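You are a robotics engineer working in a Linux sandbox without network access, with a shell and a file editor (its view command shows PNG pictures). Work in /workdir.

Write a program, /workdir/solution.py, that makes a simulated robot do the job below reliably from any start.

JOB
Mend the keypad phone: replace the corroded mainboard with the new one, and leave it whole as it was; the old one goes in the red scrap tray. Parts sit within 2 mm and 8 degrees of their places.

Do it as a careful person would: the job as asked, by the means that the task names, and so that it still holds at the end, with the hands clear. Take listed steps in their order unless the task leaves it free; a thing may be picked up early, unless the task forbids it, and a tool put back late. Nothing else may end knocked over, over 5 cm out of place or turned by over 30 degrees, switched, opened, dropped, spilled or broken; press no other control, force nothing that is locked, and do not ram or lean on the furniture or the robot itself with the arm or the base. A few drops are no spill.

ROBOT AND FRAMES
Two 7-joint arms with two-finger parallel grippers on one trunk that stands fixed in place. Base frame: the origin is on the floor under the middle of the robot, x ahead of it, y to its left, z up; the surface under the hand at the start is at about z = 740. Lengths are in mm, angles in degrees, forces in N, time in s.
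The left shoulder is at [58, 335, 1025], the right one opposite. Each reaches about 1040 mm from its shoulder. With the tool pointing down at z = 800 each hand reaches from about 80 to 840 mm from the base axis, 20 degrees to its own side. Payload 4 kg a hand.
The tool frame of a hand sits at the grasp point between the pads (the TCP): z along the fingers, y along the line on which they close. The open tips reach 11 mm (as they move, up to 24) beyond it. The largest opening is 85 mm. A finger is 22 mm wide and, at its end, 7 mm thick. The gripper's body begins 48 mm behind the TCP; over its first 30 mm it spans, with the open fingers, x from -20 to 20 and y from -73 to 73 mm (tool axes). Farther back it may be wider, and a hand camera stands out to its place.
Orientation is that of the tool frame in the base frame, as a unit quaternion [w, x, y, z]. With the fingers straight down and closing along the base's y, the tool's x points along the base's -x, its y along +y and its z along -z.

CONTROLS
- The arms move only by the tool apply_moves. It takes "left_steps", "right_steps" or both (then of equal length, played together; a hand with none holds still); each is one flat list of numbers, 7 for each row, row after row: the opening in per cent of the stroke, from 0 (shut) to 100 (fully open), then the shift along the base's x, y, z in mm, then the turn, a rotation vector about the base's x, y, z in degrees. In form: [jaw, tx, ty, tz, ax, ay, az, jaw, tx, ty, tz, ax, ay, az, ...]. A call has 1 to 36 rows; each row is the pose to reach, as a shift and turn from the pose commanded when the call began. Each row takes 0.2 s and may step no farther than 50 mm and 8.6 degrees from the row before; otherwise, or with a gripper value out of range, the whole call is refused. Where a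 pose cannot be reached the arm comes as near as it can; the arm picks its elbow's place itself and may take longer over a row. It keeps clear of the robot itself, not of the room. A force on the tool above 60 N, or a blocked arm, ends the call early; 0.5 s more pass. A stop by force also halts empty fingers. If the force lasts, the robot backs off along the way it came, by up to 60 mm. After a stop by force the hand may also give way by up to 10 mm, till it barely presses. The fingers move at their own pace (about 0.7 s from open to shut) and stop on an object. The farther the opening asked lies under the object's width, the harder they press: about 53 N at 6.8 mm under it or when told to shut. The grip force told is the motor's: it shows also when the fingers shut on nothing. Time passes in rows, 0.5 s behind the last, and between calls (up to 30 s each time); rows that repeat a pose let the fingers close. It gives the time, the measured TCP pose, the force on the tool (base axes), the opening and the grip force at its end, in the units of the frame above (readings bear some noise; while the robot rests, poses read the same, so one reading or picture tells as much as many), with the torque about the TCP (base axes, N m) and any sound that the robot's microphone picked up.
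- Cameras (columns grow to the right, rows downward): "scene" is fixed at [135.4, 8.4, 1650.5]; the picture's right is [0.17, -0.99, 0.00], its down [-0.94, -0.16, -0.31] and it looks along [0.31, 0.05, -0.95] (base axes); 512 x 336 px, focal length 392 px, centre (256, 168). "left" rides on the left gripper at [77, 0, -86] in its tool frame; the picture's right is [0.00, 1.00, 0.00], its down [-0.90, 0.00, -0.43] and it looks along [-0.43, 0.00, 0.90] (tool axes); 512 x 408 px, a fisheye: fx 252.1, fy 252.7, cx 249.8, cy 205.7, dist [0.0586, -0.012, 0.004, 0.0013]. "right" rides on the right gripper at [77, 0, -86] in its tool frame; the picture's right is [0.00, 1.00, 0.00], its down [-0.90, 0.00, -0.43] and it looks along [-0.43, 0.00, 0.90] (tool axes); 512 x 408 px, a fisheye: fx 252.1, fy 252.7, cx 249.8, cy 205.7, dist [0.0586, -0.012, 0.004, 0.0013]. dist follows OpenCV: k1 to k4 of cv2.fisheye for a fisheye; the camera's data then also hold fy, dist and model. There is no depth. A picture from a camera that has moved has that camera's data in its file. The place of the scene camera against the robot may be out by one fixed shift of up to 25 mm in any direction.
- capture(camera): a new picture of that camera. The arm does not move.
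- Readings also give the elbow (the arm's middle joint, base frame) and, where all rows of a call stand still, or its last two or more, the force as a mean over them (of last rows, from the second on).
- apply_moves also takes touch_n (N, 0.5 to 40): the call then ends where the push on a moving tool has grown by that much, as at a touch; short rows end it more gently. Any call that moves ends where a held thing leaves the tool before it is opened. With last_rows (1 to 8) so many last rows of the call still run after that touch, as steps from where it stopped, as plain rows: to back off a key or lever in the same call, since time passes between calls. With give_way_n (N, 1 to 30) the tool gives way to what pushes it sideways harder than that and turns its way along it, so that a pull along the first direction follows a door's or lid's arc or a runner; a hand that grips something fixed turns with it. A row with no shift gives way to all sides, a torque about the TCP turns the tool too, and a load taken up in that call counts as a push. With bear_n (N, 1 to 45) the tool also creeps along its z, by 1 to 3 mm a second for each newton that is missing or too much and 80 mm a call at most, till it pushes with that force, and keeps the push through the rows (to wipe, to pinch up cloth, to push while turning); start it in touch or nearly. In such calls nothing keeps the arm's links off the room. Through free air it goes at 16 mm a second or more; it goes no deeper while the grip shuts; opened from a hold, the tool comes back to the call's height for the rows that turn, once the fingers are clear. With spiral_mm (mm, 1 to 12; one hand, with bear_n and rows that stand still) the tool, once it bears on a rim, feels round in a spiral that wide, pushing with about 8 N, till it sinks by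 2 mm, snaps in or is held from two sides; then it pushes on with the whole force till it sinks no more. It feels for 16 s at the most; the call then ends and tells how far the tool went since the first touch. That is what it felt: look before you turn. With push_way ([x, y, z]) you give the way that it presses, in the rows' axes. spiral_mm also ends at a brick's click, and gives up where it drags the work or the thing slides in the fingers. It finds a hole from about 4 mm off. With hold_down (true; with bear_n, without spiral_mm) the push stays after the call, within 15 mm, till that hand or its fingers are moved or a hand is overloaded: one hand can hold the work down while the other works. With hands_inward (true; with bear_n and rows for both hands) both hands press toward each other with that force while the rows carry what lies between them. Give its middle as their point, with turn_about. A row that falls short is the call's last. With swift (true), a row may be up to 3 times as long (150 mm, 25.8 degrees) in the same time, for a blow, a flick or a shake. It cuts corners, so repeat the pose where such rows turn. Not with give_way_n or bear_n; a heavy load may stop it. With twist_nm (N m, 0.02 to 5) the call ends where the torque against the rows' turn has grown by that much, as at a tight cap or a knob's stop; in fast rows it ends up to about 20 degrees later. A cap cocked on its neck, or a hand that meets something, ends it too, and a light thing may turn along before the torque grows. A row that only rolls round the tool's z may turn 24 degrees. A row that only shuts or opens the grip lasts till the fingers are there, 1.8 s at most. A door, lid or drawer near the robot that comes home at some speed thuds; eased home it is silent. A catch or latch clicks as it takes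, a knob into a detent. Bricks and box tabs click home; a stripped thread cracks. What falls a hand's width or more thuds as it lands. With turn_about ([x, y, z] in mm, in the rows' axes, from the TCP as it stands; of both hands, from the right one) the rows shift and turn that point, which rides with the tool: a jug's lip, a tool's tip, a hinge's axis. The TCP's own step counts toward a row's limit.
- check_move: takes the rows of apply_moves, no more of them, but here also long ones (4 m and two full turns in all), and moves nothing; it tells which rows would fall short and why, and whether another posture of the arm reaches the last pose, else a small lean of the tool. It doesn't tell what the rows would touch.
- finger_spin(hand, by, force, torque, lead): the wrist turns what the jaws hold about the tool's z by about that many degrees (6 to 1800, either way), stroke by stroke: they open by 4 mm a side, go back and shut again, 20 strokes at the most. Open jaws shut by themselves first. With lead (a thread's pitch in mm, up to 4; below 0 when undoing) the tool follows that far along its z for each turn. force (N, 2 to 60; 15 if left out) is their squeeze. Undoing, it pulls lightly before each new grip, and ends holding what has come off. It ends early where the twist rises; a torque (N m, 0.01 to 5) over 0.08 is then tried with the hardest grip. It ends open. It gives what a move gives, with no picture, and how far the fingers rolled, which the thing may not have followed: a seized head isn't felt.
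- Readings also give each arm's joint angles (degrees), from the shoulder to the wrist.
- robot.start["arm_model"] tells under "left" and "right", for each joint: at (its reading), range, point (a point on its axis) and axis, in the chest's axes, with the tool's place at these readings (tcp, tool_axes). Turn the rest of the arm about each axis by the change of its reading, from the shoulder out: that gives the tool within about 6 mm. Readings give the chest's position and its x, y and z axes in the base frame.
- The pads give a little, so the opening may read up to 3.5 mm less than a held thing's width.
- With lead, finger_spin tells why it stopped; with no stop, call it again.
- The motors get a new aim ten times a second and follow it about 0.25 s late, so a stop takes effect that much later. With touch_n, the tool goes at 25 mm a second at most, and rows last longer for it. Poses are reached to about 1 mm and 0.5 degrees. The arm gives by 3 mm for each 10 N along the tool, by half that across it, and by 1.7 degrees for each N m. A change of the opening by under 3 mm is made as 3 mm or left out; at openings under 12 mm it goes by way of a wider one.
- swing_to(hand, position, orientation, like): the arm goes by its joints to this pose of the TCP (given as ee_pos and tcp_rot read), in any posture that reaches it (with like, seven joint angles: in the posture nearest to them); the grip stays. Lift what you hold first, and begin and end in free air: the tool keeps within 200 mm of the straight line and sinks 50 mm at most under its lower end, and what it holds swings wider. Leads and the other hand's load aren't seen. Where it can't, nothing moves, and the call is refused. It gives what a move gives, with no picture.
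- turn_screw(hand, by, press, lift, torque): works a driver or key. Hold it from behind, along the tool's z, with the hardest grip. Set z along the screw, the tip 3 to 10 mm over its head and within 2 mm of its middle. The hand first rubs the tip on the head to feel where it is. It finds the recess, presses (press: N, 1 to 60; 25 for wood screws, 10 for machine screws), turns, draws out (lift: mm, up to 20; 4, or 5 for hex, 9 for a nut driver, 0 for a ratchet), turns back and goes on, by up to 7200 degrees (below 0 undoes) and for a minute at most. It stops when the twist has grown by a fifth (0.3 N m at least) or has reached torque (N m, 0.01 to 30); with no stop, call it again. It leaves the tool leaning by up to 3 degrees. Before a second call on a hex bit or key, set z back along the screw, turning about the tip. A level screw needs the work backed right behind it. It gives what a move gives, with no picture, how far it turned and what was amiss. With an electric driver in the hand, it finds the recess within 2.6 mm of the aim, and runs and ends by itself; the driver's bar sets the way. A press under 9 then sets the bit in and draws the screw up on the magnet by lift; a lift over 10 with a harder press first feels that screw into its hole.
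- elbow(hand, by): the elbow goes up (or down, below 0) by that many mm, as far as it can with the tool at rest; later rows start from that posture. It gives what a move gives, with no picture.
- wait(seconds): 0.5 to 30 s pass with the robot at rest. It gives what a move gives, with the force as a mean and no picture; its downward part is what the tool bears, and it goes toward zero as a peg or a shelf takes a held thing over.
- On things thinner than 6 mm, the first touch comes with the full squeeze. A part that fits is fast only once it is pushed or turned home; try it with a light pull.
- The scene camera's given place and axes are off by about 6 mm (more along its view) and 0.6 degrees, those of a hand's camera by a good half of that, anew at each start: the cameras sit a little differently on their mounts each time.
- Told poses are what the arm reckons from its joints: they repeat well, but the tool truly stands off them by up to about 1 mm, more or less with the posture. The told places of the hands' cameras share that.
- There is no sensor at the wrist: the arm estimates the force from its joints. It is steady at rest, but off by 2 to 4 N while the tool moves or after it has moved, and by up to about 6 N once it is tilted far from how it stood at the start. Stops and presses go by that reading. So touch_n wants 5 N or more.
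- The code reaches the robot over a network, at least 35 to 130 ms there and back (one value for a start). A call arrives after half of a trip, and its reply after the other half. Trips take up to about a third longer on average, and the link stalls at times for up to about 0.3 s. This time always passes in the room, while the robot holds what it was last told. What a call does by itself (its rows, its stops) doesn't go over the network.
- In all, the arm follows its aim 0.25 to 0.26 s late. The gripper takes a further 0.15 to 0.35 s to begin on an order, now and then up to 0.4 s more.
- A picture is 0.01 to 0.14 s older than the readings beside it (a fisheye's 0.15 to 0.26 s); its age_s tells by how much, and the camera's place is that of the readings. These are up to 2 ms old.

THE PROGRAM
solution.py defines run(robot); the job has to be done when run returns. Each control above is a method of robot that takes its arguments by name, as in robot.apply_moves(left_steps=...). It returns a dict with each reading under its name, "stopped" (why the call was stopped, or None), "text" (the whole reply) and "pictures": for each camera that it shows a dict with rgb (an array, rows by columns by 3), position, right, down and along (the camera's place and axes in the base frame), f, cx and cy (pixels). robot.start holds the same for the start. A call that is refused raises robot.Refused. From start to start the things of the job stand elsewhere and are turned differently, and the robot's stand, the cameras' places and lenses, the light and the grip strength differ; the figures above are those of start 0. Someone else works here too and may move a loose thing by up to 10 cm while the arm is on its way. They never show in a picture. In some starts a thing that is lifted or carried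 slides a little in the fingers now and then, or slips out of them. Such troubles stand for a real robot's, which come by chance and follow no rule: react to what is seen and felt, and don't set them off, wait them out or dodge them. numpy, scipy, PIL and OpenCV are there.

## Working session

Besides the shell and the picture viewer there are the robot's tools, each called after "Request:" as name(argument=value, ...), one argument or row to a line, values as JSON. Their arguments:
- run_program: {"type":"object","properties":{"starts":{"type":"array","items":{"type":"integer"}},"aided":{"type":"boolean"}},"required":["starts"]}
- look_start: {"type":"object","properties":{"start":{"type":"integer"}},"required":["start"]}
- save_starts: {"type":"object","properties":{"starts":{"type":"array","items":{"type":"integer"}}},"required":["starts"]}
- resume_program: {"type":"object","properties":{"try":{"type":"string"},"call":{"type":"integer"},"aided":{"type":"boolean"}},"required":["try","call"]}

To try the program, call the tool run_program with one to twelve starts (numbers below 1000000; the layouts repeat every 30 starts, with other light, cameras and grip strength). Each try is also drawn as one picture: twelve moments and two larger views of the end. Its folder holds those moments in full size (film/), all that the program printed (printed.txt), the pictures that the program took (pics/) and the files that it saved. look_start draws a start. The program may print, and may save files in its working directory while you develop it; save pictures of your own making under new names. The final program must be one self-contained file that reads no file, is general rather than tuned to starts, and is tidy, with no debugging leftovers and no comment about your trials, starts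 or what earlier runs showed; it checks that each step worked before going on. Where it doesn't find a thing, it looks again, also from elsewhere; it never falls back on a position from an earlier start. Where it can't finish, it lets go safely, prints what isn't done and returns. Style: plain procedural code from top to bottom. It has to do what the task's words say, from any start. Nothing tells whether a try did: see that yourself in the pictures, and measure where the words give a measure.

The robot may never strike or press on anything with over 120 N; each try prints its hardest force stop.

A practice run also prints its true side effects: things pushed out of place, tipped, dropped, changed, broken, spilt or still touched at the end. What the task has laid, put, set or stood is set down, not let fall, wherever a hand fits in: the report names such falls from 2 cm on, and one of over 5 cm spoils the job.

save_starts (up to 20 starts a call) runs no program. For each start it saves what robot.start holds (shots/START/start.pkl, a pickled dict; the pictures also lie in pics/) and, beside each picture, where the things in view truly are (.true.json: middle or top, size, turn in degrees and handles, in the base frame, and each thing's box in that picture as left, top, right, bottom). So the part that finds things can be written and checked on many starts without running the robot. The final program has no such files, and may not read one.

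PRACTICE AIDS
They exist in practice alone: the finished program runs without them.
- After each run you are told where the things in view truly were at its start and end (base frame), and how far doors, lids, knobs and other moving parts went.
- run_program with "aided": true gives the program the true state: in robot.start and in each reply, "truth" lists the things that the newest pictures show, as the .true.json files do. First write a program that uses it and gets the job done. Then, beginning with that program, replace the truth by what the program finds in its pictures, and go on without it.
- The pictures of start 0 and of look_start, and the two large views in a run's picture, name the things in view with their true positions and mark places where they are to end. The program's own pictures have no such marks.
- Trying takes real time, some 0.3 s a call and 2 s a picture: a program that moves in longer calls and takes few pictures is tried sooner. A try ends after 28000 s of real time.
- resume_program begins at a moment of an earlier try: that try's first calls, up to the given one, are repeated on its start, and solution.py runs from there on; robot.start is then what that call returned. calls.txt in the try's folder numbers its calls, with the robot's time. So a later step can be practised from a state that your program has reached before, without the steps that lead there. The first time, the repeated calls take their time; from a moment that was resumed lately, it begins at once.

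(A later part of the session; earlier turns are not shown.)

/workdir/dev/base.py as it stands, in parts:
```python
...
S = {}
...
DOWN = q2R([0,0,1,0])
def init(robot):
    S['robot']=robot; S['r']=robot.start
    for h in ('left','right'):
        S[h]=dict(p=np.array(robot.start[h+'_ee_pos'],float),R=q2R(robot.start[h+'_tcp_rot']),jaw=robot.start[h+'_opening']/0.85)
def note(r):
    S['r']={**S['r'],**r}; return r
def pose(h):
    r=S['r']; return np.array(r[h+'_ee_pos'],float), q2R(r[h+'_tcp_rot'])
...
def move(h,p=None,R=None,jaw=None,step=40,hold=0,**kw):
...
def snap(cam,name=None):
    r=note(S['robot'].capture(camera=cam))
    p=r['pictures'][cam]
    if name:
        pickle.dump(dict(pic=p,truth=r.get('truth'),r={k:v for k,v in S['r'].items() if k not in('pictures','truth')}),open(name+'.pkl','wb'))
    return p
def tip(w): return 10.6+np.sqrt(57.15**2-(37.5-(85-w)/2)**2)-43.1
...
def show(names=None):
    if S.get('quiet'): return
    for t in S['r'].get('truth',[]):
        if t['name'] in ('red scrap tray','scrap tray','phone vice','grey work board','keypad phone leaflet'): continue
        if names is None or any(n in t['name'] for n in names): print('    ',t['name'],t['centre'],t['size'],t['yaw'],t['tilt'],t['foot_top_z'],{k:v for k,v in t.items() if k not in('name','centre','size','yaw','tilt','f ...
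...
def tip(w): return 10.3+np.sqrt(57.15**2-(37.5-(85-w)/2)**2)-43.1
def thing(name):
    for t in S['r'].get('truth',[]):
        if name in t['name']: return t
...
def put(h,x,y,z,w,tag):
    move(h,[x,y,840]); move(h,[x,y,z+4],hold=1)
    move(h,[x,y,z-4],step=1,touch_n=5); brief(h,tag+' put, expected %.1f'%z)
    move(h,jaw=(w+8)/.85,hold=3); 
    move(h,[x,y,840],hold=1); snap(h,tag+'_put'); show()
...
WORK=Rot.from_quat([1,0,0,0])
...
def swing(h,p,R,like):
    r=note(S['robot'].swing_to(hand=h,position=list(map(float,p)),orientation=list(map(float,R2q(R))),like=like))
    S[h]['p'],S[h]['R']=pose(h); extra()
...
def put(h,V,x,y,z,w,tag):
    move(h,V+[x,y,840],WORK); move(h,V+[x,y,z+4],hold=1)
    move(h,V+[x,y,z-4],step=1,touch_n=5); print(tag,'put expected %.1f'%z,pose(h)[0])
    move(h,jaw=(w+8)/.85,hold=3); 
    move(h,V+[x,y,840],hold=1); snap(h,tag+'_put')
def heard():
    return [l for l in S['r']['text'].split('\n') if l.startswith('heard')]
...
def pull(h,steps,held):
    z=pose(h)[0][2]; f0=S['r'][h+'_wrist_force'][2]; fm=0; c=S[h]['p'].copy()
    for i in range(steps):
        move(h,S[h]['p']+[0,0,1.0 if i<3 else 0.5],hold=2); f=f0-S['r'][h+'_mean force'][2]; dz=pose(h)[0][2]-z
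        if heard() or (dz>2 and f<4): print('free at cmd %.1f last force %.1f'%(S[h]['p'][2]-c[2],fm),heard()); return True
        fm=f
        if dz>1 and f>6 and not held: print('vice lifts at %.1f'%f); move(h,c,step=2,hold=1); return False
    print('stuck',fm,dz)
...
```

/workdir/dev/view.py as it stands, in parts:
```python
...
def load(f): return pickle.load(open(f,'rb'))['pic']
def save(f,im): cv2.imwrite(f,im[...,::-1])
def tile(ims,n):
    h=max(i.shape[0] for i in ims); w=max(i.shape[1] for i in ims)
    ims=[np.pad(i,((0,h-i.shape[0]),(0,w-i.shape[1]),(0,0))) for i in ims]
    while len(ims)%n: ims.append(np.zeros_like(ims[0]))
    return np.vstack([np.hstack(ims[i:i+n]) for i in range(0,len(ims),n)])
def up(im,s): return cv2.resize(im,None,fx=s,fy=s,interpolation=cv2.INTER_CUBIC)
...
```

```bash
cd /workdir; python3 -c "
import sys; sys.path.insert(0,'dev')
from view import *
ims=[load(f'runs/018_start0/cal{i}.pkl')['rgb'] for i in range(7)]
save('/tmp/a.png',tile(ims,3))
d=pickle.load(open('runs/018_start0/cal0.pkl','rb'))
print({k:v for k,v in d['pic'].items() if k!='rgb'})
for t in d['truth']: print(t)
"
```

```text
{'position': array([ 429.7,  114. , 1045.9]), 'right': array([-0.002 , -1.    ,  0.0011]), 'down': array([-0.9029,  0.0023,  0.4298]), 'along': array([-4.298e-01, -1.000e-04, -9.029e-01]), 'f': 252.1, 'cx': 249.8, 'cy': 205.7, 'fy': 252.7, 'dist': array([ 0.0586, -0.012 ,  0.004 ,  0.0013]), 'model': 'fisheye', 'age_s': 0.213}
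{'name': 'new mainboard', 'centre': [485.0, 0.0, 756.0], 'size': [46.0, 112.0, 5.0], 'yaw': -90.0, 'tilt': 0, 'foot_top_z': [754.0, 759.0]}
{'name': 'front shell', 'centre': [430.0, 115.0, 763.0], 'size': [54.0, 124.0, 10.0], 'yaw': -90.0, 'tilt': 0, 'foot_top_z': [758.0, 768.0]}
{'name': 'mid frame', 'centre': [430.0, 115.0, 769.0], 'size': [54.0, 124.0, 12.0], 'yaw': -90.0, 'tilt': 0, 'foot_top_z': [763.0, 775.0]}
{'name': 'battery cover', 'centre': [405.0, 115.0, 777.0], 'size': [54.0, 74.0, 8.0], 'yaw': -90.0, 'tilt': 0, 'foot_top_z': [773.0, 781.0]}
{'name': 'camera cover', 'centre': [467.0, 115.0, 777.0], 'size': [54.0, 50.0, 8.0], 'yaw': -90.0, 'tilt': 0, 'foot_top_z': [773.0, 781.0]}
{'name': 'red scrap tray', 'top': [385.0, -120.0, 750.0], 'size': [88.0, 148.0], 'yaw': -90.0}
{'name': 'scrap tray', 'centre': [385.0, -120.0, 755.0], 'size': [96.0, 156.0, 18.0], 'yaw': -90.0, 'tilt': 0, 'foot_top_z': [746.0, 764.0]}
{'name': 'phone vice', 'centre': [430.0, 115.0, 754.0], 'size': [104.0, 156.0, 16.0], 'yaw': -90.0, 'tilt': 0, 'foot_top_z': [746.0, 762.0]}
{'name': 'grey work board', 'centre': [430.0, 115.0, 747.0], 'size': [680.0, 300.0, 14.0], 'yaw': -90.0, 'tilt': 0, 'foot_top_z': [740.0, 754.0]}
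{'name': 'keypad phone leaflet', 'centre': [722.0, 77.0, 873.0], 'size': [420.0, 193.0, 265.0], 'yaw': -95.0, 'tilt': 0, 'foot_top_z': [740.0, 1005.0]}
```

View /tmp/a.png

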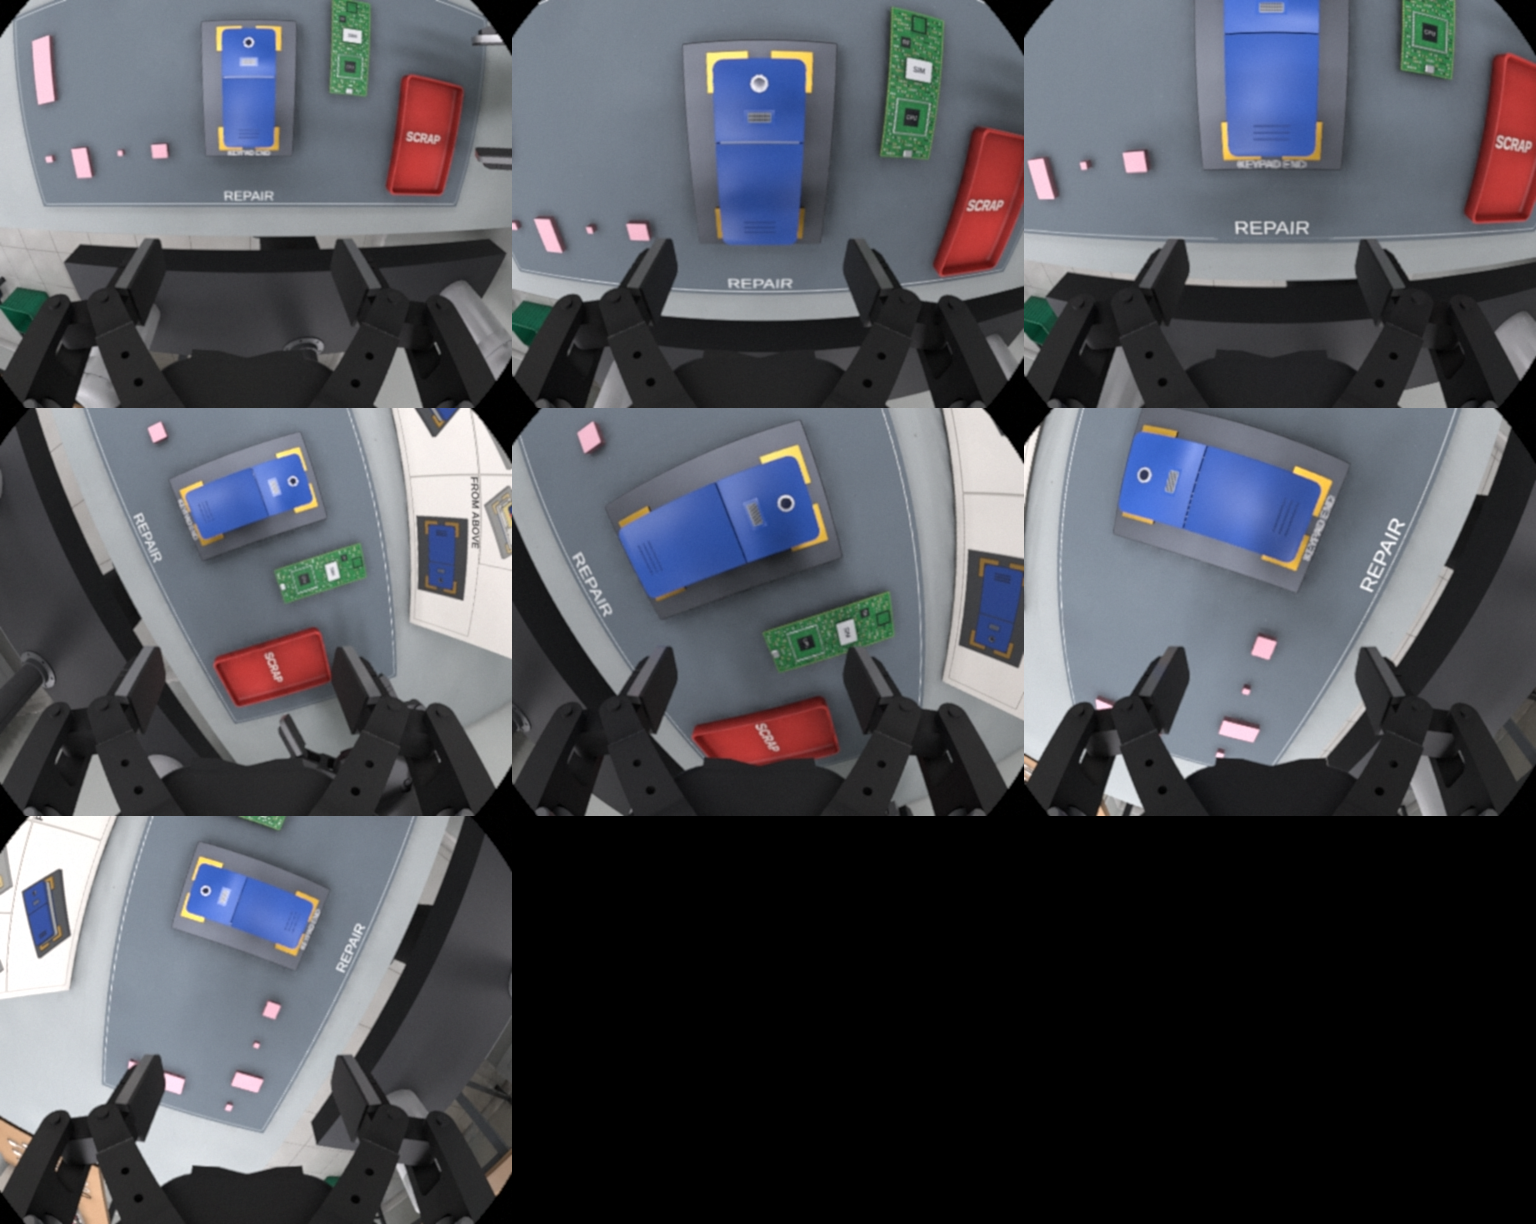

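```bash
cd /workdir; cat >> dev/base.py <<'E'
def exact(h,p,R=None,tol=0.25,n=8):
    p=np.array(p,float); R=S[h].get('Rw',DOWN) if R is None else R
    rng=np.random.default_rng(1)
    for i in range(n):
        q,Q=pose(h); e=p-q
        if i and np.abs(e).max()<tol: break
        c=S[h]['p']+0.6*e if 0<i and np.abs(e).max()<2 else p
        move(h,c,Rot.from_rotvec(rng.normal(0,0.08,3),degrees=True)*R,hold=1)
    return i
def probe(h,p0,offs,up=5,R=None,tn=6):
    R0=S[h].get('Rw') 
    for o in offs:
        R=Rot.from_euler('z',o[2],degrees=True)*R0 if len(o)>2 else R0
        n=exact(h,p0+[o[0],o[1],up],R); a=pose(h)[0]-p0; f0=np.array(S['r'][h+'_wrist_force'])
        move(h,S[h]['p']-[0,0,up+4],step=0.8,touch_n=tn); b=pose(h)[0]-p0
        print(o,'n',n,'from',a[:2].round(1),'at',b.round(1),'F',(np.array(S['r'][h+'_wrist_force'])-f0).round(1),'T',S['r'][h+'_wrist_torque'][:2],heard(),flush=True)
        move(h,S[h]['p']+[0,0,up+1],step=3,hold=1)
def grab(h,V,x,w,ztip,tag,clear=8,squeeze=4,y=0):
    move(h,V+[x,y,820],WORK,jaw=(w+clear)/.85,hold=1)
    z=ztip+tip(w)
    move(h,V+[x,y,z+8],hold=1)
    exact(h,V+[x,y,z]); 
    move(h,jaw=max(0,w-squeeze)/.85,hold=5); p0=pose(h)[0]; print(tag,'op',S['r'][h+'_opening'],'g',S['r'][h+'_grip_force'],S['r'][h+'_wrist_force'],p0-V); snap(h,tag+'_grip')
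    return p0
E
cat > dev/e14.py <<'E'
def run(robot):
    init(robot); h='left'; S['left']['Rw']=WORK
    V=np.array([430,16,0.])
    offs=[(0,0),(.5,0),(1,0),(1.5,0),(2,0),(-.5,0),(-1,0),(-1.5,0),(0,.5),(0,1),(0,1.5),(0,-.5),(0,-1),(0,-1.5),(0,0,2),(0,0,4),(0,0)]
    p0=grab(h,V,-24,28,767.1,'lid'); pull(h,16,True); move(h,p0+[0,0,12],hold=1); snap(h,'lid_up'); show(['lid'])
    probe(h,p0,offs); move(h,p0+[0,0,12],hold=1); snap(h,'lid_up2'); show(['lid'])
    move(h,V+[-24,0,820]); put(h,V,10,110,p0[2]-21,28,'lid'); show(['lid'])
    p0=grab(h,V,47,10,767.3,'cam',clear=7,squeeze=3); pull(h,16,True); move(h,p0+[0,0,12],hold=1); snap(h,'cam_up'); show(['small'])
    probe(h,p0,offs); move(h,p0+[0,0,12],hold=1); snap(h,'cam_up2'); show(['small'])
    move(h,V+[47,0,820]); put(h,V,-30,110,p0[2]-21,10,'cam'); show(['small'])
    p0=grab(h,V,0,46,763.3,'old',clear=5); pull(h,16,True); move(h,p0+[0,0,12],hold=1); snap(h,'old_up'); show(['corr'])
    probe(h,p0,offs,up=7); move(h,p0+[0,0,12],hold=1); snap(h,'old_up2'); show(['corr'])
    move(h,V+[0,0,850],hold=1); snap(h,'old_high'); move(h,V+[-40,70,850],hold=1); snap(h,'empty'); 
E
cat dev/base.py dev/e14.py > solution.py
```

```text
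(no output)
```

Request:
resume_program(
  try="013_start7",
  call=128,
  aided=true,
)

```text
start 7: the program ran to its end; ended at 735 s after 480 calls; force stops 0; side effects: kp old is still touched; picture: runs/019_start7/film.png
truly, at the start (base frame, mm): new mainboard middle [485.0, -100.0, 756.0], turned -90.0 degrees; front shell middle [430.0, 15.0, 763.0], turned -90.0 degrees; mid frame middle [430.0, 15.0, 769.0], turned -90.0 degrees; battery cover middle [405.0, 15.0, 777.0], turned -90.0 degrees; camera cover middle [467.0, 15.0, 777.0], turned -90.0 degrees; red scrap tray top [385.0, -220.0, 750.0], turned -90.0 degrees; phone vice middle [430.0, 15.0, 754.0], turned -90.0 degrees; grey work board middle [430.0, 15.0, 747.0], turned -90.0 degrees; scrap tray middle [385.0, -220.0, 755.0], turned -90.0 degrees; keypad phone leaflet middle [759.0, 28.0, 873.0], turned -80.0 degrees
truly, at the end (base frame, mm): new mainboard middle [485.0, -100.0, 756.0], turned -90.0 degrees; shield lid middle [440.0, 126.0, 748.0], turned -89.0 degrees; small camera middle [400.0, 126.0, 750.0], turned -90.0 degrees; slim battery middle [350.0, 245.0, 757.0], turned -90.0 degrees; ringer middle [514.0, 282.0, 760.0], turned -90.0 degrees; front shell middle [430.0, 16.0, 763.0], turned -90.0 degrees; mid frame middle [487.0, 288.0, 752.0], turned -90.0 degrees; battery cover middle [480.0, 210.0, 750.0], turned -90.0 degrees; camera cover middle [480.0, 130.0, 750.0], turned -90.0 degrees; corroded mainboard middle [390.0, 87.0, 834.0], turned -90.0 degrees; red scrap tray top [385.0, -220.0, 750.0], turned -90.0 degrees; phone vice middle [430.0, 16.0, 754.0], turned -90.0 degrees; grey work board middle [430.0, 15.0, 747.0], turned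 -90.0 degrees; scrap tray middle [385.0, -220.0, 755.0], turned -90.0 degrees; keypad phone leaflet middle [759.0, 28.0, 873.0], turned -80.0 degrees
5) n 7 from [0.6 1.9] at [0.7 1.5 0.8] F [-0.8  2.2  1. ] T [0.07, -0.22] []
(0, -0.5) n 1 from [-0.1 -0.5] at [-0.5 -0.5  0. ] F [ 1.3 -0.5  1.5] T [0.2, -0.06] []
(0, -1) n 7 from [-0.4 -0.6] at [-0.2 -0.9  0.1] F [-1.3  0.4 -0.3] T [0.16, -0.27] []
(0, -1.5) n 3 from [-0.1 -1.7] at [ 0.  -1.3  0.2] F [0.5 1.7 0.6] T [0.07, -0.1] []
(0, 0, 2) n 1 from [ 0.1 -0.2] at [ 0.1 -0.3  0.2] F [-0.1  0.3  1.4] T [0.18, -0.08] []
(0, 0, 4) n 6 from [-0.2 -0.2] at [ 0.  -0.3  0.1] F [ 0.3  1.2 -0.1] T [0.12, -0.26] []
(0, 0) n 4 from [-0.1  0.2] at [ 0.2 -0.3  0.1] F [-2.   0.4  1.2] T [-0.15, -0.39] []
     small camera [477.0, 17.0, 784.0] [10.0, 10.0, 8.0] -90.0 2 [779.0, 788.0] {}
     small camera [400.0, 126.0, 750.0] [10.0, 10.0, 8.0] -90.0 0 [746.0, 754.0] {}
old op 46.0 g 17.2 [-0.1, -1.7, 1.5] [ 0.000e+00 -1.000e-01  7.851e+02]
free at cmd 3.0 last force -0.1 []
     corroded mainboard [430.0, 16.0, 780.0] [46.0, 112.0, 5.0] -90.0 0 [778.0, 783.0] {}
(0, 0) n 3 from [-0.1 -0.2] at [-0.1 -0.3 -0.2] F [ 0.8 -0.9 -2.6] T [0.26, 0.08] []
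(0.5, 0) n 4 from [0.6 0. ] at [ 0.1 -0.2 -0.1] F [-1.  -2.5  1.1] T [0.48, -0.22] []
(1, 0) n 7 from [0.8 0.3] at [0.6 0.2 1.4] F [0.8 1.4 2.6] T [0.26, -0.11] []
(1.5, 0) n 3 from [1.6 0. ] at [ 1.8 -0.1  0.9] F [ 0.9 -2.   0.7] T [0.23, -0.14] []
(2, 0) n 7 from [2.4 0.1] at [ 2.5 -0.3  1.2] F [-1.2  1.1  1.2] T [-0.01, 0.02] []
(-0.5, 0) n 7 from [-0.5 -0.1] at [-0.2 -0.2 -0.2] F [-0.2  1.3  2.2] T [-0.07, -0.25] []
(-1, 0) n 7 from [-1.1  0.4] at [-1.2  0.1  0.5] F [ 0.6 -0.4  1. ] T [0.31, -0.19] []
(-1.5, 0) n 5 from [-1.7  0.1] at [-1.4  0.3  0.5] F [-2.6 -0.6 -2. ] T [0.41, -0.33] []
(0, 0.5) n 1 from [-0.1  0.6] at [-0.4 -0.2 -0.4] F [-1.6  2.5  1.8] T [0.37, -0.41] []
(0, 1) n 3 from [0.1 1.2] at [0.5 0.5 1.1] F [ 1.  -0.6  1.4] T [0.51, -0.06] []
(0, 1.5) n 7 from [0.6 2.2] at [0.4 1.6 1.1] F [0.9 0.4 1.5] T [0.46, -0.18] []
(0, -0.5) n 7 from [ 0.1 -0.7] at [ 0.  -0.6 -0.4] F [-0.1 -1.  -1.2] T [0.3, -0.1] []
(0, -1) n 7 from [-0.3 -1.3] at [-0.1 -1.2  1.1] F [-0.7  0.3  1.3] T [0.23, -0.01] []
(0, -1.5) n 7 from [ 0.5 -1.9] at [ 0.8 -1.7  1.7] F [0.3 0.9 1.2] T [0.26, -0.22] []
(0, 0, 2) n 7 from [0.8 0.4] at [0.3 0.6 1.5] F [-0.1  0.3  1.8] T [0.15, -0.2] []
(0, 0, 4) n 2 from [0. 0.] at [-0.2 -0.1  1.4] F [2.1 0.4 1.2] T [0.06, 0.19] []
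(0, 0) n 7 from [-0.6  0.3] at [ 0.  -0.4 -0.6] F [ 0.3 -0.1  1.3] T [0.38, -0.08] []
     corroded mainboard [431.0, 17.0, 781.0] [46.0, 112.0, 5.0] -90.0 0 [778.0, 783.0] {}
```

```bash
cd /workdir; head -c 5000 runs/019_start7/printed.txt; ls runs/019_start7
```

```text
lid op 28.0 g 20.5 [-1.0, -2.5, 1.1] [-2.390e+01  1.000e-01  7.914e+02]
free at cmd 3.0 last force 1.6 []
     shield lid [406.0, 17.0, 781.0] [28.0, 24.0, 4.0] -90.0 0 [779.0, 783.0] {}
(0, 0) n 3 from [ 0.1 -0.2] at [-0.3 -0.3 -0.1] F [1.1 0.1 1.8] T [-0.05, -0.16] []
(0.5, 0) n 7 from [ 1.3 -0.1] at [ 1.  -0.6  1. ] F [-0.9 -0.8  0.3] T [0.36, -0.24] []
(1, 0) n 7 from [1.6 0.4] at [1.4 0.4 1. ] F [0.6 1.2 2.3] T [0.2, 0.14] []
(1.5, 0) n 7 from [1.9 0. ] at [ 2.2 -0.2  1. ] F [ 1.3 -0.1  0.5] T [0.39, -0.31] []
(2, 0) n 6 from [ 2.2 -0.2] at [ 2.5 -0.1  1. ] F [-0.5  0.1  2.4] T [0.31, -0.22] []
(-0.5, 0) n 7 from [-0.5 -0.3] at [-0.7 -0.1  0.2] F [-0.1  1.3  0.7] T [0.06, -0.05] []
(-1, 0) n 7 from [-0.2 -0.6] at [-0.7 -0.3 -0.1] F [1.3 0.9 0.4] T [0.31, -0.09] []
(-1.5, 0) n 7 from [-2.1 -0.2] at [-0.8 -0.6  0.2] F [-0.2  0.9  0.8] T [0.01, -0.19] []
(0, 0.5) n 6 from [0.  0.4] at [-0.1  0.4 -0.1] F [-0.9  1.1 -0.9] T [0.05, 0.07] []
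(0, 1) n 7 from [-0.6  0.8] at [-0.1  0.1 -0.1] F [0.7 0.7 2.7] T [0.11, -0.01] []
(0, 1.5) n 7 from [0.2 1.8] at [0.1 1.8 0.8] F [-1.9 -0.4  1.4] T [0.1, -0.19] []
(0, -0.5) n 7 from [-0.4 -0.5] at [-0.8 -0.2 -0.2] F [0.8 1.5 1.3] T [-0.08, -0.01] []
(0, -1) n 2 from [ 0.  -0.9] at [ 0.5 -1.3  0.5] F [-0.2 -1.3 -0.2] T [0.33, -0.17] []
(0, -1.5) n 3 from [ 0.1 -1.3] at [-0.2 -1.   0.2] F [ 0.   0.4 -0.5] T [0.29, -0.15] []
(0, 0, 2) n 3 from [0. 0.] at [ 0.3 -0.2  0.6] F [ 0.5 -0.1  0.1] T [0.2, -0.11] []
(0, 0, 4) n 7 from [ 0.3 -0.2] at [ 0.  -0.1  0.8] F [0.1 0.2 1.2] T [0.39, -0.03] []
(0, 0) n 7 from [ 0.1 -0.3] at [ 0.4 -0.6 -0.1] F [-0.5  0.1  0.5] T [0.38, -0.14] []
     shield lid [406.0, 16.0, 781.0] [28.0, 24.0, 4.0] -90.0 0 [779.0, 783.0] {}
     shield lid [440.0, 126.0, 748.0] [28.0, 24.0, 4.0] -89.0 0 [746.0, 750.0] {}
cam op 10.0 g 16.9 [1.1, -1.5, 2.7] [4.700e+01 4.000e-01 7.921e+02]
free at cmd 3.0 last force 1.8 []
     small camera [477.0, 17.0, 782.0] [10.0, 10.0, 8.0] -90.0 0 [778.0, 786.0] {}
(0, 0) n 5 from [-0.1  0. ] at [ 0.  -0.1  0. ] F [0.5 0.  0.5] T [0.17, 0.03] []
(0.5, 0) n 7 from [0.9 0.3] at [0.8 0.  0.6] F [-0.5 -0.2  1.3] T [0.43, -0.01] []
(1, 0) n 7 from [0.9 0. ] at [ 0.9 -0.1  0.2] F [-0.3 -0.1  1.8] T [0.41, -0.14] []
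(1.5, 0) n 7 from [ 2.  -0.1] at [ 0.7 -0.1  0.3] F [0.4 0.7 1.2] T [0.4, -0.02] []
(2, 0) n 7 from [ 2.1 -0.5] at [ 1.9 -0.4  1.3] F [-1.3 -0.3  1.2] T [0.35, -0.39] []
(-0.5, 0) n 7 from [-0.7 -1. ] at [-0.2 -0.4  0.1] F [ 0.6  2.4 -0.5] T [0.26, 0.06] []
(-1, 0) n 7 from [-0.8  0. ] at [-0.4 -0.2  0.1] F [0.5 0.1 1.6] T [0.17, -0.08] []
(-1.5, 0) n 7 from [-1.3 -0.8] at [-0.3  0.   0.1] F [ 1.  -0.2  1.6] T [0.3, -0.43] []
(0, 0.5) n 7 from [-0.2  0.9] at [0.  0.8 1.1] F [-0.3  2.   1. ] T [0.09, -0.33] []
(0, 1) n 1 from [-0.1  1. ] at [0.2 0.8 0.7] F [-1.3  1.1  0.7] T [0.21, -0.3] []
(0, 1.5) n 7 from [0.6 1.9] at [0.7 1.5 0.8] F [-0.8  2.2  1. ] T [0.07, -0.22] []
(0, -0.5) n 1 from [-0.1 -0.5] at [-0.5 -0.5  0. ] F [ 1.3 -0.5  1.5] T [0.2, -0.06] []
(0, -1) n 7 from [-0.4 -0.6] at [-0.2 -0.9  0.1] F [-1.3  0.4 -0.3] T [0.16, -0.27] []
(0, -1.5) n 3 from [-0.1 -1.7] at [ 0.  -1.3  0.2] F [0.5 1.7 0.6] T [0.07, -0.1] []
(0, 0, 2) n 1 from [ 0.1 -0.2] at [ 0.1 -0.3  0.2] F [-0.1  0.3  1.4] T [0.18, -0.08] []
(0, 0, 4) n 6 from [-0.2 -0.2] at [ 0.  -0.3  0.1] F [ 0.3  1.2 -0.1] T [0.12, -0.26] []
(0, 0) n 4 from [-0.1  0.2] at [ 0.2 -0.3  0.1] F [-2.   0.4  1.2] T [-0.15, -0.39] []
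     small camera [477.0, 17.0, 784.0] [10.0, 10.0, 8.0] -90.0 2 [779.0, 788.0] {}
     small camera [400.0, 126.0, 750.0] [10.0, 10.0, 8.0] -90.0 0 [746.0, 754.0] {}
old op 46.0 g 17.2 [-0.1, -1.7, 1.5] [ 0.000e+00 -1.000e-01  7.851e+02]
free at cmd 3.0 last force -0.1 []
     corroded mainboard [430.0, 16.0, 780.0] [46.0, 112.0, 5.0] -90.0 0 [778.0, 783.0] {}
(0, 0) n 3 from [-0.1 -0.2] at [-0.1 -0.3 -0.2] F [ 0.8 -0.9 -2.6] T [0.26, 0.08] []
(0.5, 0) n 4 from [0.6 0. ] at [ 0.1 -0.2 -0.1] F [-1.  -2.5  1.1] T [0.48, -0.22] []
(1, 0) n 7 from [0.8 0.3] at [0.6 0.2 1.4] F [0.8 1.4 2.6] T [0.26, -0.11] []
(1.5, 0) n 3 from [1.6 0. ] at [ 1.8 -0.1  0.9] F [ 0.9 -2.   0.7] T [0.23, -0.14] []
(2, 0) n 7 from [2.4 0.1] at [ 2.5 -0.3  1.2] F [-1.2  1.1  1.2] T [-0.01, 0.02] []
(-0.5, 0) n 7 from [-0.5 -0.1] at [-0.2 -0.2 -0.2] F [-0.2  1.3  2.2] T [-0.07, -0.25] []
(-1, 0) n 7 from [-1.1  0.4] at [-1.2  0.1  0.5] F [ 0.6 -0.4  1. ] T [0.31, -0.19] []
(-1.5, 0) n 5 from [-1.7  0.1] at [-1.4  0.3  0.5] F [-2.6 -0.6 -2. ] T [0.41, -0.33] []
(0, 0.5) n 1 from [-0.1  0.6] at [-0.4 -0.2 -0.4] F [-1.6  2.5  1.8] T [0.37, -0.41] []
(0, 1) n 3 from [0.1 1.2] at [0.5 0.5 1.1] F [ 1.  -0.6  1.4] T [0.51, -0.06] []
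(0, 1.5) n 7 from [0.6 2.2] at [0.4 1.6 1.1] F [0.9 0.4 1.5] T [0.46, -0.18] []
(0, -0.5) n 7 from [ 0.1 -0.7] at [ 0.  -0.6 -0.4] F [-0.1 -1.  -1.2] T [0.3, -0.1] []
(0, -1) n 7 from [-0.3 -1.3] at [-0.1 -1.2  1.1] F [-0.7  0.3  1.3] T [0.23, -0.01] []
(0, -1.5) n 7 from [ 0.5 -1.9] at [ 0.8 -1.7  1.7] F [0.3 0.9 1.2] T [0.26, -0.22] []
(0calls.txt
cam_grip.pkl
cam_put.pkl
cam_up.pkl
cam_up2.pkl
empty.pkl
film
film.png
lid_grip.pkl
lid_put.pkl
lid_up.pkl
lid_up2.pkl
old_grip.pkl
old_high.pkl
old_up.pkl
old_up2.pkl
pics
printed.txt
solution.py
```

```bash
cd /workdir; python3 -c "
import sys; sys.path.insert(0,'dev')
from view import *
ims=[up(load(f'runs/019_start7/{n}.pkl')['rgb'][40:340,100:400],1.7) for n in 'lid_grip lid_up lid_put cam_grip cam_up cam_put old_grip old_up empty'.split()]
save('/tmp/a.png',tile(ims,3))
"
```

```text
(no output)
```

View /tmp/a.png

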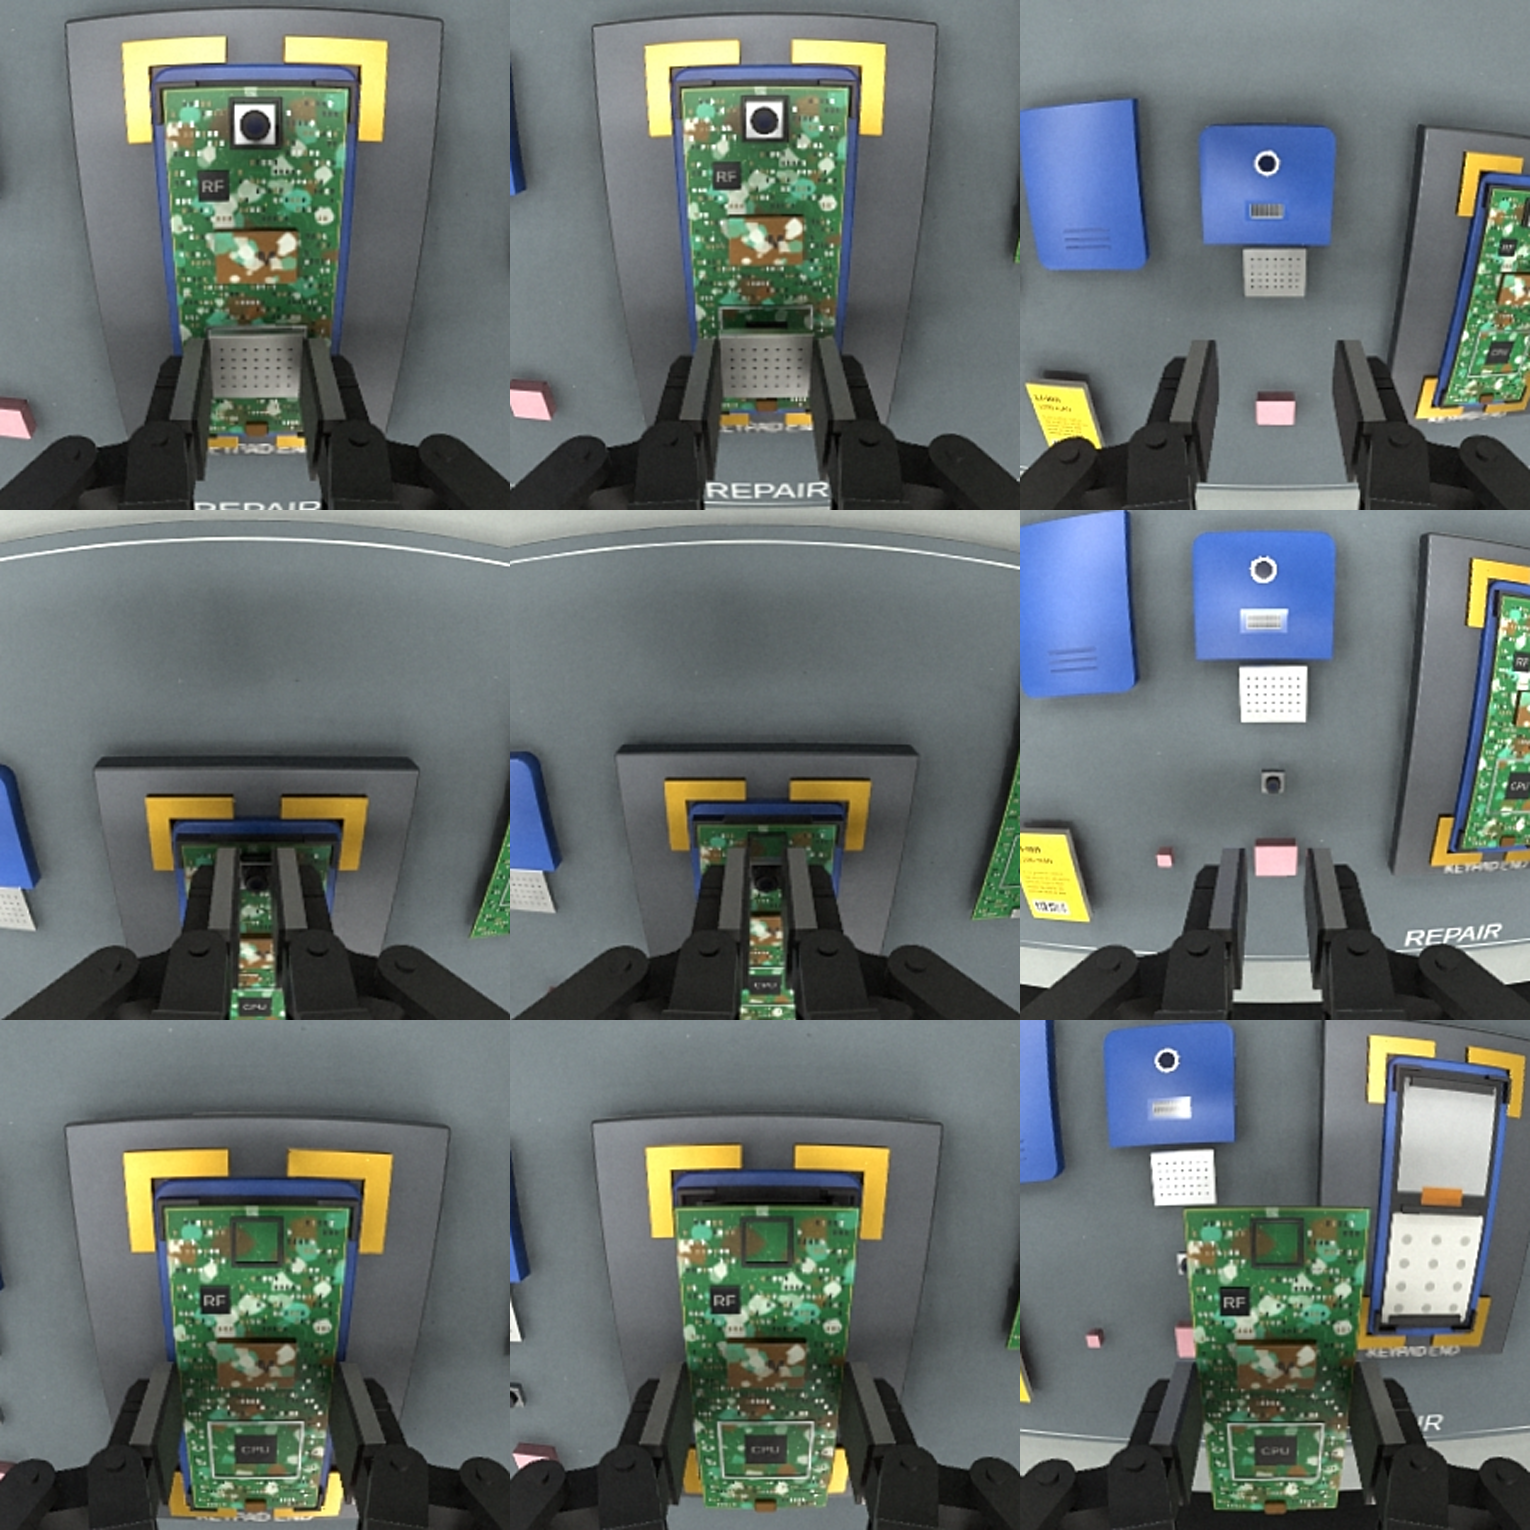

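```bash
cd /workdir; cat >> dev/base.py <<'E'
def wiggle(h,r=1.4,turns=2,n=8):
    rows=[]; N=turns*n
    rad=list(np.linspace(0.6,1,n)*r)+[r]*(N-n)+list(np.linspace(1,0,n)*r)+[0]
    for i,a in enumerate(rad):
        t=2*np.pi*i/n; rows+=[float(S[h]['jaw']),a*np.cos(t),a*np.sin(t),0,0,0,0]
    r=note(S['robot'].apply_moves(**{h+'_steps':list(map(float,rows))}))
    return r
def wprobe(h,p0,offs,up=5,sink=0.7,r=1.4):
    R0=S[h].get('Rw') 
    for o in offs:
        R=Rot.from_euler('z',o[2],degrees=True)*R0 if len(o)>2 else R0
        move(h,p0+[o[0],o[1],up],R,hold=1); f0=np.array(S['r'][h+'_wrist_force'])
        move(h,p0+[o[0],o[1],-sink],step=1.5,hold=1); b=pose(h)[0]-p0; hd=heard()
        wiggle(h,r); c=pose(h)[0]-p0
        print(o,'at',b.round(1),'->',c.round(1),'F',(np.array(S['r'][h+'_wrist_force'])-f0).round(0),hd,heard(),flush=True)
        move(h,S[h]['p']+[0,0,up+1],step=3,hold=1)
def tgrab(h,name,w,ztip,tag,clear=8,squeeze=4):
    t=thing(name); x,y=t['centre'][:2]; R=Rot.from_euler('z',t['yaw']+90,degrees=True)*WORK
    move(h,[x-45,y,850],WORK,jaw=100,hold=2); snap(h,tag+'_look'); t=thing(name); x,y=t['centre'][:2]
    z=ztip+tip(w)
    move(h,[x,y,z+22],R,jaw=(w+clear)/.85,hold=2); snap(h,tag+'_hover')
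    e=pose(h)[0]-S[h]['p']
    move(h,np.array([x,y,z])-e*.7,step=8,hold=1)
    move(h,jaw=max(0,w-squeeze)/.85,hold=5); p0=pose(h)[0]; print(tag,'op',S['r'][h+'_opening'],'g',S['r'][h+'_grip_force'],S['r'][h+'_wrist_force'],(p0-[x,y,z]).round(1),t['centre'],t['yaw'])
    move(h,S[h]['p']+[0,0,10],step=5); move(h,[x,y,S[h]['p'][2]+30],WORK,hold=2); snap(h,tag+'_held')
    return p0-[x,y,t['foot_top_z'][0]]
def release(h,w,tag,V,clear=5):
    move(h,jaw=(w+clear)/.85,hold=3); move(h,S[h]['p']+[0,0,25],step=8)
    move(h,[S[h]['p'][0]-45,S[h]['p'][1],850],WORK,jaw=100,hold=2); snap(h,tag+'_done')
E
cat > dev/e15.py <<'E'
def run(robot):
    init(robot); h='left'; S['left']['Rw']=WORK; S[h]['jaw']=42/.85
    V=np.array([430,16,0.])
    swing('right',[V[0]+20,V[1]-430,1000],DOWN,[0,15,0,98,0,68,172]); print(S['r']['right_elbow'],S['r']['right_joint angles'])
    offs=[(0,0),(1.2,0),(-1.2,0),(0,1.2),(0,-1.2),(1.2,1.2),(-1.2,-1.2),(1.8,0),(0,-1.8),(0,0,1),(0,0)]
    move(h,V+[0,0,810],WORK,hold=2); snap(h,'old_over')
    wprobe(h,V+[0,0,785.1],offs)
    move(h,V+[0,0,815]); snap(h,'old_over2'); show(['vice','corr'])
    move(h,V+[-45,-235,815],hold=2); snap(h,'tray_over'); print(S['r']['left_joint angles'],S['r']['left_elbow'])
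    move(h,V+[-45,-235,750+tip(46)+5],hold=1); move(h,S[h]['p']-[0,0,10],step=1,touch_n=5); print('tray',pose(h)[0][2]-tip(46))
    release(h,46,'old',V); show(['corr','new'])
    move(h,V+[0,-115,900],hold=1); snap(h)
    g=tgrab(h,'new main',46,752.2,'new')
    move(h,V+[0,0,810],WORK,hold=2); snap(h,'new_over')
    p0=V+[0,0,765.3]+g
    wprobe(h,p0,[(0,0),(1.2,0),(0,-1.2),(0,0)]); move(h,p0-[0,0,0.3],step=1.5); wiggle(h,1.0); release(h,46,'new',V); show(['new'])
    for name,w,x,tag in (('small cam',10,47,'cam'),('shield',28,-24,'lid')):
        move(h,V+[-40,110,900],hold=1); snap(h)
        g=tgrab(h,name,w,746.6,tag,squeeze=3)
        move(h,V+[x,0,805],WORK,hold=2); snap(h,tag+'_over')
        p0=V+[x,0,767]+g
        wprobe(h,p0,offs); move(h,p0-[0,0,0.3],step=1.5); wiggle(h,1.0); release(h,w,tag,V); show([name,'new','vice'])
E
cat dev/base.py dev/e15.py > solution.py; tail -2 runs/019_start7/calls.txt | cut -c1-200
```

```text
607 734.8 s apply_moves
608 734.9 s capture
```

Request:
resume_program(
  try="019_start7",
  call=480,
  aided=true,
)

```text
start 7: the program ran to its end; ended at 1009 s after 218 calls; force stops 0; side effects: none; picture: runs/020_start7/film.png
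truly, at the start (base frame, mm): new mainboard middle [485.0, -100.0, 756.0], turned -90.0 degrees; front shell middle [430.0, 15.0, 763.0], turned -90.0 degrees; mid frame middle [430.0, 15.0, 769.0], turned -90.0 degrees; battery cover middle [405.0, 15.0, 777.0], turned -90.0 degrees; camera cover middle [467.0, 15.0, 777.0], turned -90.0 degrees; red scrap tray top [385.0, -220.0, 750.0], turned -90.0 degrees; phone vice middle [430.0, 15.0, 754.0], turned -90.0 degrees; grey work board middle [430.0, 15.0, 747.0], turned -90.0 degrees; scrap tray middle [385.0, -220.0, 755.0], turned -90.0 degrees; keypad phone leaflet middle [759.0, 28.0, 873.0], turned -80.0 degrees
truly, at the end (base frame, mm): new mainboard middle [430.0, 16.0, 768.0], turned -90.0 degrees; shield lid middle [405.0, 16.0, 769.0], turned -90.0 degrees; small camera middle [323.0, 70.0, 750.0], turned -87.0 degrees; slim battery middle [350.0, 245.0, 757.0], turned -90.0 degrees; ringer middle [514.0, 282.0, 760.0], turned -90.0 degrees; front shell middle [430.0, 16.0, 763.0], turned -90.0 degrees; mid frame middle [487.0, 288.0, 752.0], turned -90.0 degrees; battery cover middle [480.0, 210.0, 750.0], turned -90.0 degrees; camera cover middle [480.0, 130.0, 750.0], turned -90.0 degrees; corroded mainboard middle [385.0, -219.0, 752.0], turned -90.0 degrees; red scrap tray top [385.0, -220.0, 750.0], turned -90.0 degrees; phone vice middle [430.0, 16.0, 754.0], turned -90.0 degrees; grey work board middle [430.0, 15.0, 747.0], turned -90.0 degrees; scrap tray middle [385.0, -220.0, 755.0], turned -90.0 degrees; keypad phone leaflet middle [759.0, 28.0, 873.0], turned -80.0 degrees
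[750.0, 755.0] {}
new op 46.0 g 17.9 [-1.3, -1.4, -0.8] [-0.6  0.1  0.3] [485.0, -100.0, 756.0] -90.0
(0, 0) at [ 0.  -0.3  0.2] -> [-0.3 -0.1  0.2] F [2. 1. 4.] [] []
(1.2, 0) at [1.6 0.1 1.4] -> [ 0.3 -0.1 -0.1] F [-0. -0.  4.] [] []
(0, -1.2) at [ 0.2 -1.   1.6] -> [-0.1 -0.6 -0.1] F [1. 1. 2.] [] []
(0, 0) at [ 0.3 -0.1 -0.3] -> [-0.1  0.  -0.3] F [ 1. -1.  4.] [] []
     new mainboard [430.0, 16.0, 768.0] [46.0, 112.0, 5.0] -90.0 0 [766.0, 771.0] {}
cam op 6.8 g 0.2 [-0.5, -2.1, -2.3] [-0.3 -0.2  0.4] [400.0, 127.0, 750.0] -90.0
(0, 0) at [-0.3  0.4 -0.2] -> [-0.5  0.1 -0.2] F [-2. -0.  2.] [] []
(1.2, 0) at [ 0.9 -0.1 -0.2] -> [ 0.8  0.2 -0.2] F [1. 0. 3.] [] []
(-1.2, 0) at [-1.3  0.2  0. ] -> [-1.9  0.8 -0.4] F [ 0. -0.  5.] [] []
(0, 1.2) at [-0.3  1.4 -0.4] -> [-0.8  1.6 -0.3] F [2. 0. 2.] [] []
(0, -1.2) at [-0.5 -1.  -0.2] -> [-1.  -0.5 -0.3] F [-1. -1.  3.] [] []
(1.2, 1.2) at [ 0.8  1.3 -0.1] -> [ 0.6  1.8 -0.1] F [ 2. -1.  3.] [] []
(-1.2, -1.2) at [-1.  -1.1 -0.2] -> [-2.3 -0.6 -0.3] F [ 1. -2.  4.] [] []
(1.8, 0) at [ 1.2  0.4 -0.2] -> [ 1.2  0.3 -0.2] F [ 1. -0.  1.] [] []
(0, -1.8) at [-0.2 -1.4 -0.3] -> [-1.1 -1.4 -0.5] F [-1.  0.  3.] [] []
(0, 0, 1) at [ 0.   0.5 -0.1] -> [-0.9  0.  -0.5] F [1. 0. 4.] [] []
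(0, 0) at [-0.3  0.2 -0.2] -> [-0.7  0.5 -0.2] F [-1. -0.  2.] [] []
     new mainboard [430.0, 16.0, 768.0] [46.0, 112.0, 5.0] -90.0 0 [766.0, 771.0] {}
     small camera [323.0, 70.0, 750.0] [10.0, 10.0, 8.0] -87.0 0 [746.0, 754.0] {}
lid op 28.0 g 17.5 [-1.3, -0.3, 0.6] [ 0.2  0.3 -0. ] [440.0, 126.0, 748.0] -89.0
(0, 0) at [-0.6  0.   0. ] -> [-0.7  0.3  0. ] F [2. 1. 4.] [] []
(1.2, 0) at [0.6 0.2 0.3] -> [ 0.6  0.3 -0.1] F [ 1. -1.  2.] [] []
(-1.2, 0) at [-1.6  0.5  0.9] -> [-0.7  0.2  0.1] F [ 2. -1.  0.] [] []
(0, 1.2) at [-0.4  1.   0.7] -> [ 0.2  0.5 -0.1] F [ 0. -3.  4.] [] []
(0, -1.2) at [-0.3 -0.4  0.3] -> [-0.6 -0.5  0. ] F [ 0. -1.  3.] [] []
(1.2, 1.2) at [1.  1.4 0.9] -> [0.7 0.9 0.7] F [-0. -2.  3.] [] []
(-1.2, -1.2) at [-1.6 -1.   0.7] -> [-0.7 -1.  -0.1] F [ 2. -1.  3.] [] []
(1.8, 0) at [ 1.1 -0.1  0.8] -> [ 1.6 -0.1  0.8] F [-1.  0.  3.] [] []
(0, -1.8) at [-0.2 -1.8  0.7] -> [-0.6 -0.9 -0.1] F [0. 0. 4.] [] []
(0, 0, 1) at [-0.5  0.6  0.7] -> [0.2 0.1 0.3] F [0. 2. 6.] [] []
(0, 0) at [-0.3  0.3  0. ] -> [-0.2  0.3  0. ] F [-1.  1.  4.] [] []
     new mainboard [430.0, 16.0, 768.0] [46.0, 112.0, 5.0] -90.0 0 [766.0, 771.0] {}
     shield lid [405.0, 16.0, 769.0] [28.0, 24.0, 4.0] -90.0 0 [767.0, 771.0] {}
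```

```bash
cd /workdir; head -c 2600 runs/020_start7/printed.txt
```

```text
[156.7, -446.1, 1417.0] [-47.4, 21.7, -48.4, 96.4, 17.2, 69.7, 174.8]
(0, 0) at [-0.2 -0.1  0.2] -> [-0.3  0.1  0.2] F [ 2. -1.  4.] [] []
(1.2, 0) at [0.5 0.4 1.2] -> [0.4 0.2 0.1] F [-1. -0.  2.] [] []
(-1.2, 0) at [-0.5  0.   1. ] -> [-0.5  0.   0.8] F [ 2. -2.  2.] [] []
(0, 1.2) at [-0.2  1.1  1. ] -> [-0.4  0.9  0.8] F [-1. -2.  1.] [] []
(0, -1.2) at [-0.5 -0.9  2.1] -> [-0.5 -0.4  0.1] F [ 0. -1.  1.] [] []
(1.2, 1.2) at [0.6 1.2 1.5] -> [0.1 0.2 0.1] F [-0. -3.  5.] [] []
(-1.2, -1.2) at [-1.7 -1.   1.8] -> [-0.3 -0.6 -0.1] F [ 4. -1.  1.] [] []
(1.8, 0) at [1.9 0.2 1. ] -> [0.1 0.  0.4] F [1. 0. 4.] [] []
(0, -1.8) at [-0.3 -1.4  1.7] -> [ 0.2 -1.6  1.6] F [-2. -1.  4.] [] []
(0, 0, 1) at [0.1 0.1 1. ] -> [0.  0.4 0.5] F [ 1. -2.  3.] [] []
(0, 0) at [-0.1  0.3  0.4] -> [-0.3  0.3  0.1] F [ 1. -0.  1.] [] []
     corroded mainboard [430.0, 17.0, 799.0] [46.0, 112.0, 5.0] -90.0 1 [796.0, 803.0] {}
[61.5, 56.5, 5.6, 58.5, -5.6, 65.0, -56.5] [232.0, 23.9, 1257.0]
tray 750.0586642863582
     new mainboard [485.0, -100.0, 756.0] [46.0, 112.0, 5.0] -90.0 0 [754.0, 759.0] {}
     corroded mainboard [385.0, -219.0, 752.0] [46.0, 112.0, 5.0] -90.0 0 [750.0, 755.0] {}
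new op 46.0 g 17.9 [-1.3, -1.4, -0.8] [-0.6  0.1  0.3] [485.0, -100.0, 756.0] -90.0
(0, 0) at [ 0.  -0.3  0.2] -> [-0.3 -0.1  0.2] F [2. 1. 4.] [] []
(1.2, 0) at [1.6 0.1 1.4] -> [ 0.3 -0.1 -0.1] F [-0. -0.  4.] [] []
(0, -1.2) at [ 0.2 -1.   1.6] -> [-0.1 -0.6 -0.1] F [1. 1. 2.] [] []
(0, 0) at [ 0.3 -0.1 -0.3] -> [-0.1  0.  -0.3] F [ 1. -1.  4.] [] []
     new mainboard [430.0, 16.0, 768.0] [46.0, 112.0, 5.0] -90.0 0 [766.0, 771.0] {}
cam op 6.8 g 0.2 [-0.5, -2.1, -2.3] [-0.3 -0.2  0.4] [400.0, 127.0, 750.0] -90.0
(0, 0) at [-0.3  0.4 -0.2] -> [-0.5  0.1 -0.2] F [-2. -0.  2.] [] []
(1.2, 0) at [ 0.9 -0.1 -0.2] -> [ 0.8  0.2 -0.2] F [1. 0. 3.] [] []
(-1.2, 0) at [-1.3  0.2  0. ] -> [-1.9  0.8 -0.4] F [ 0. -0.  5.] [] []
(0, 1.2) at [-0.3  1.4 -0.4] -> [-0.8  1.6 -0.3] F [2. 0. 2.] [] []
(0, -1.2) at [-0.5 -1.  -0.2] -> [-1.  -0.5 -0.3] F [-1. -1.  3.] [] []
(1.2, 1.2) at [ 0.8  1.3 -0.1] -> [ 0.6  1.8 -0.1] F [ 2. -1.  3.] [] []
(-1.2, -1.2) at [-1.  -1.1 -0.2] -> [-2.3 -0.6 -0.3] F [ 1. -2.  4.] [] []
(1.8, 0) at [ 1.2  0.4 -0.2] -> [ 1.2  0.3 -0.2] F [ 1. -0.  1.] [] []
(0, -1.8) at [-0.2 -1.4 -0.3] -> [-1.1 -1.4 -0.5] F [-1.  0.  3.] [] []
(0, 0, 1) at [ 0.   0.5 -0.1] -> [-0.9  0.  -0.5] F [1. 0. 4.] [] []
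(0, 0) at [-0.3  0.2 -0.2] -> [-0.7  0.5 -0.2] F [-1. -0.  2.] [] []
     new mainboard [430.0, 16.0, 768.0] [46.0, 112.0, 5.0] -90.0 0 [766.0, 771.0] {}
     small camera [323.0, 70
```

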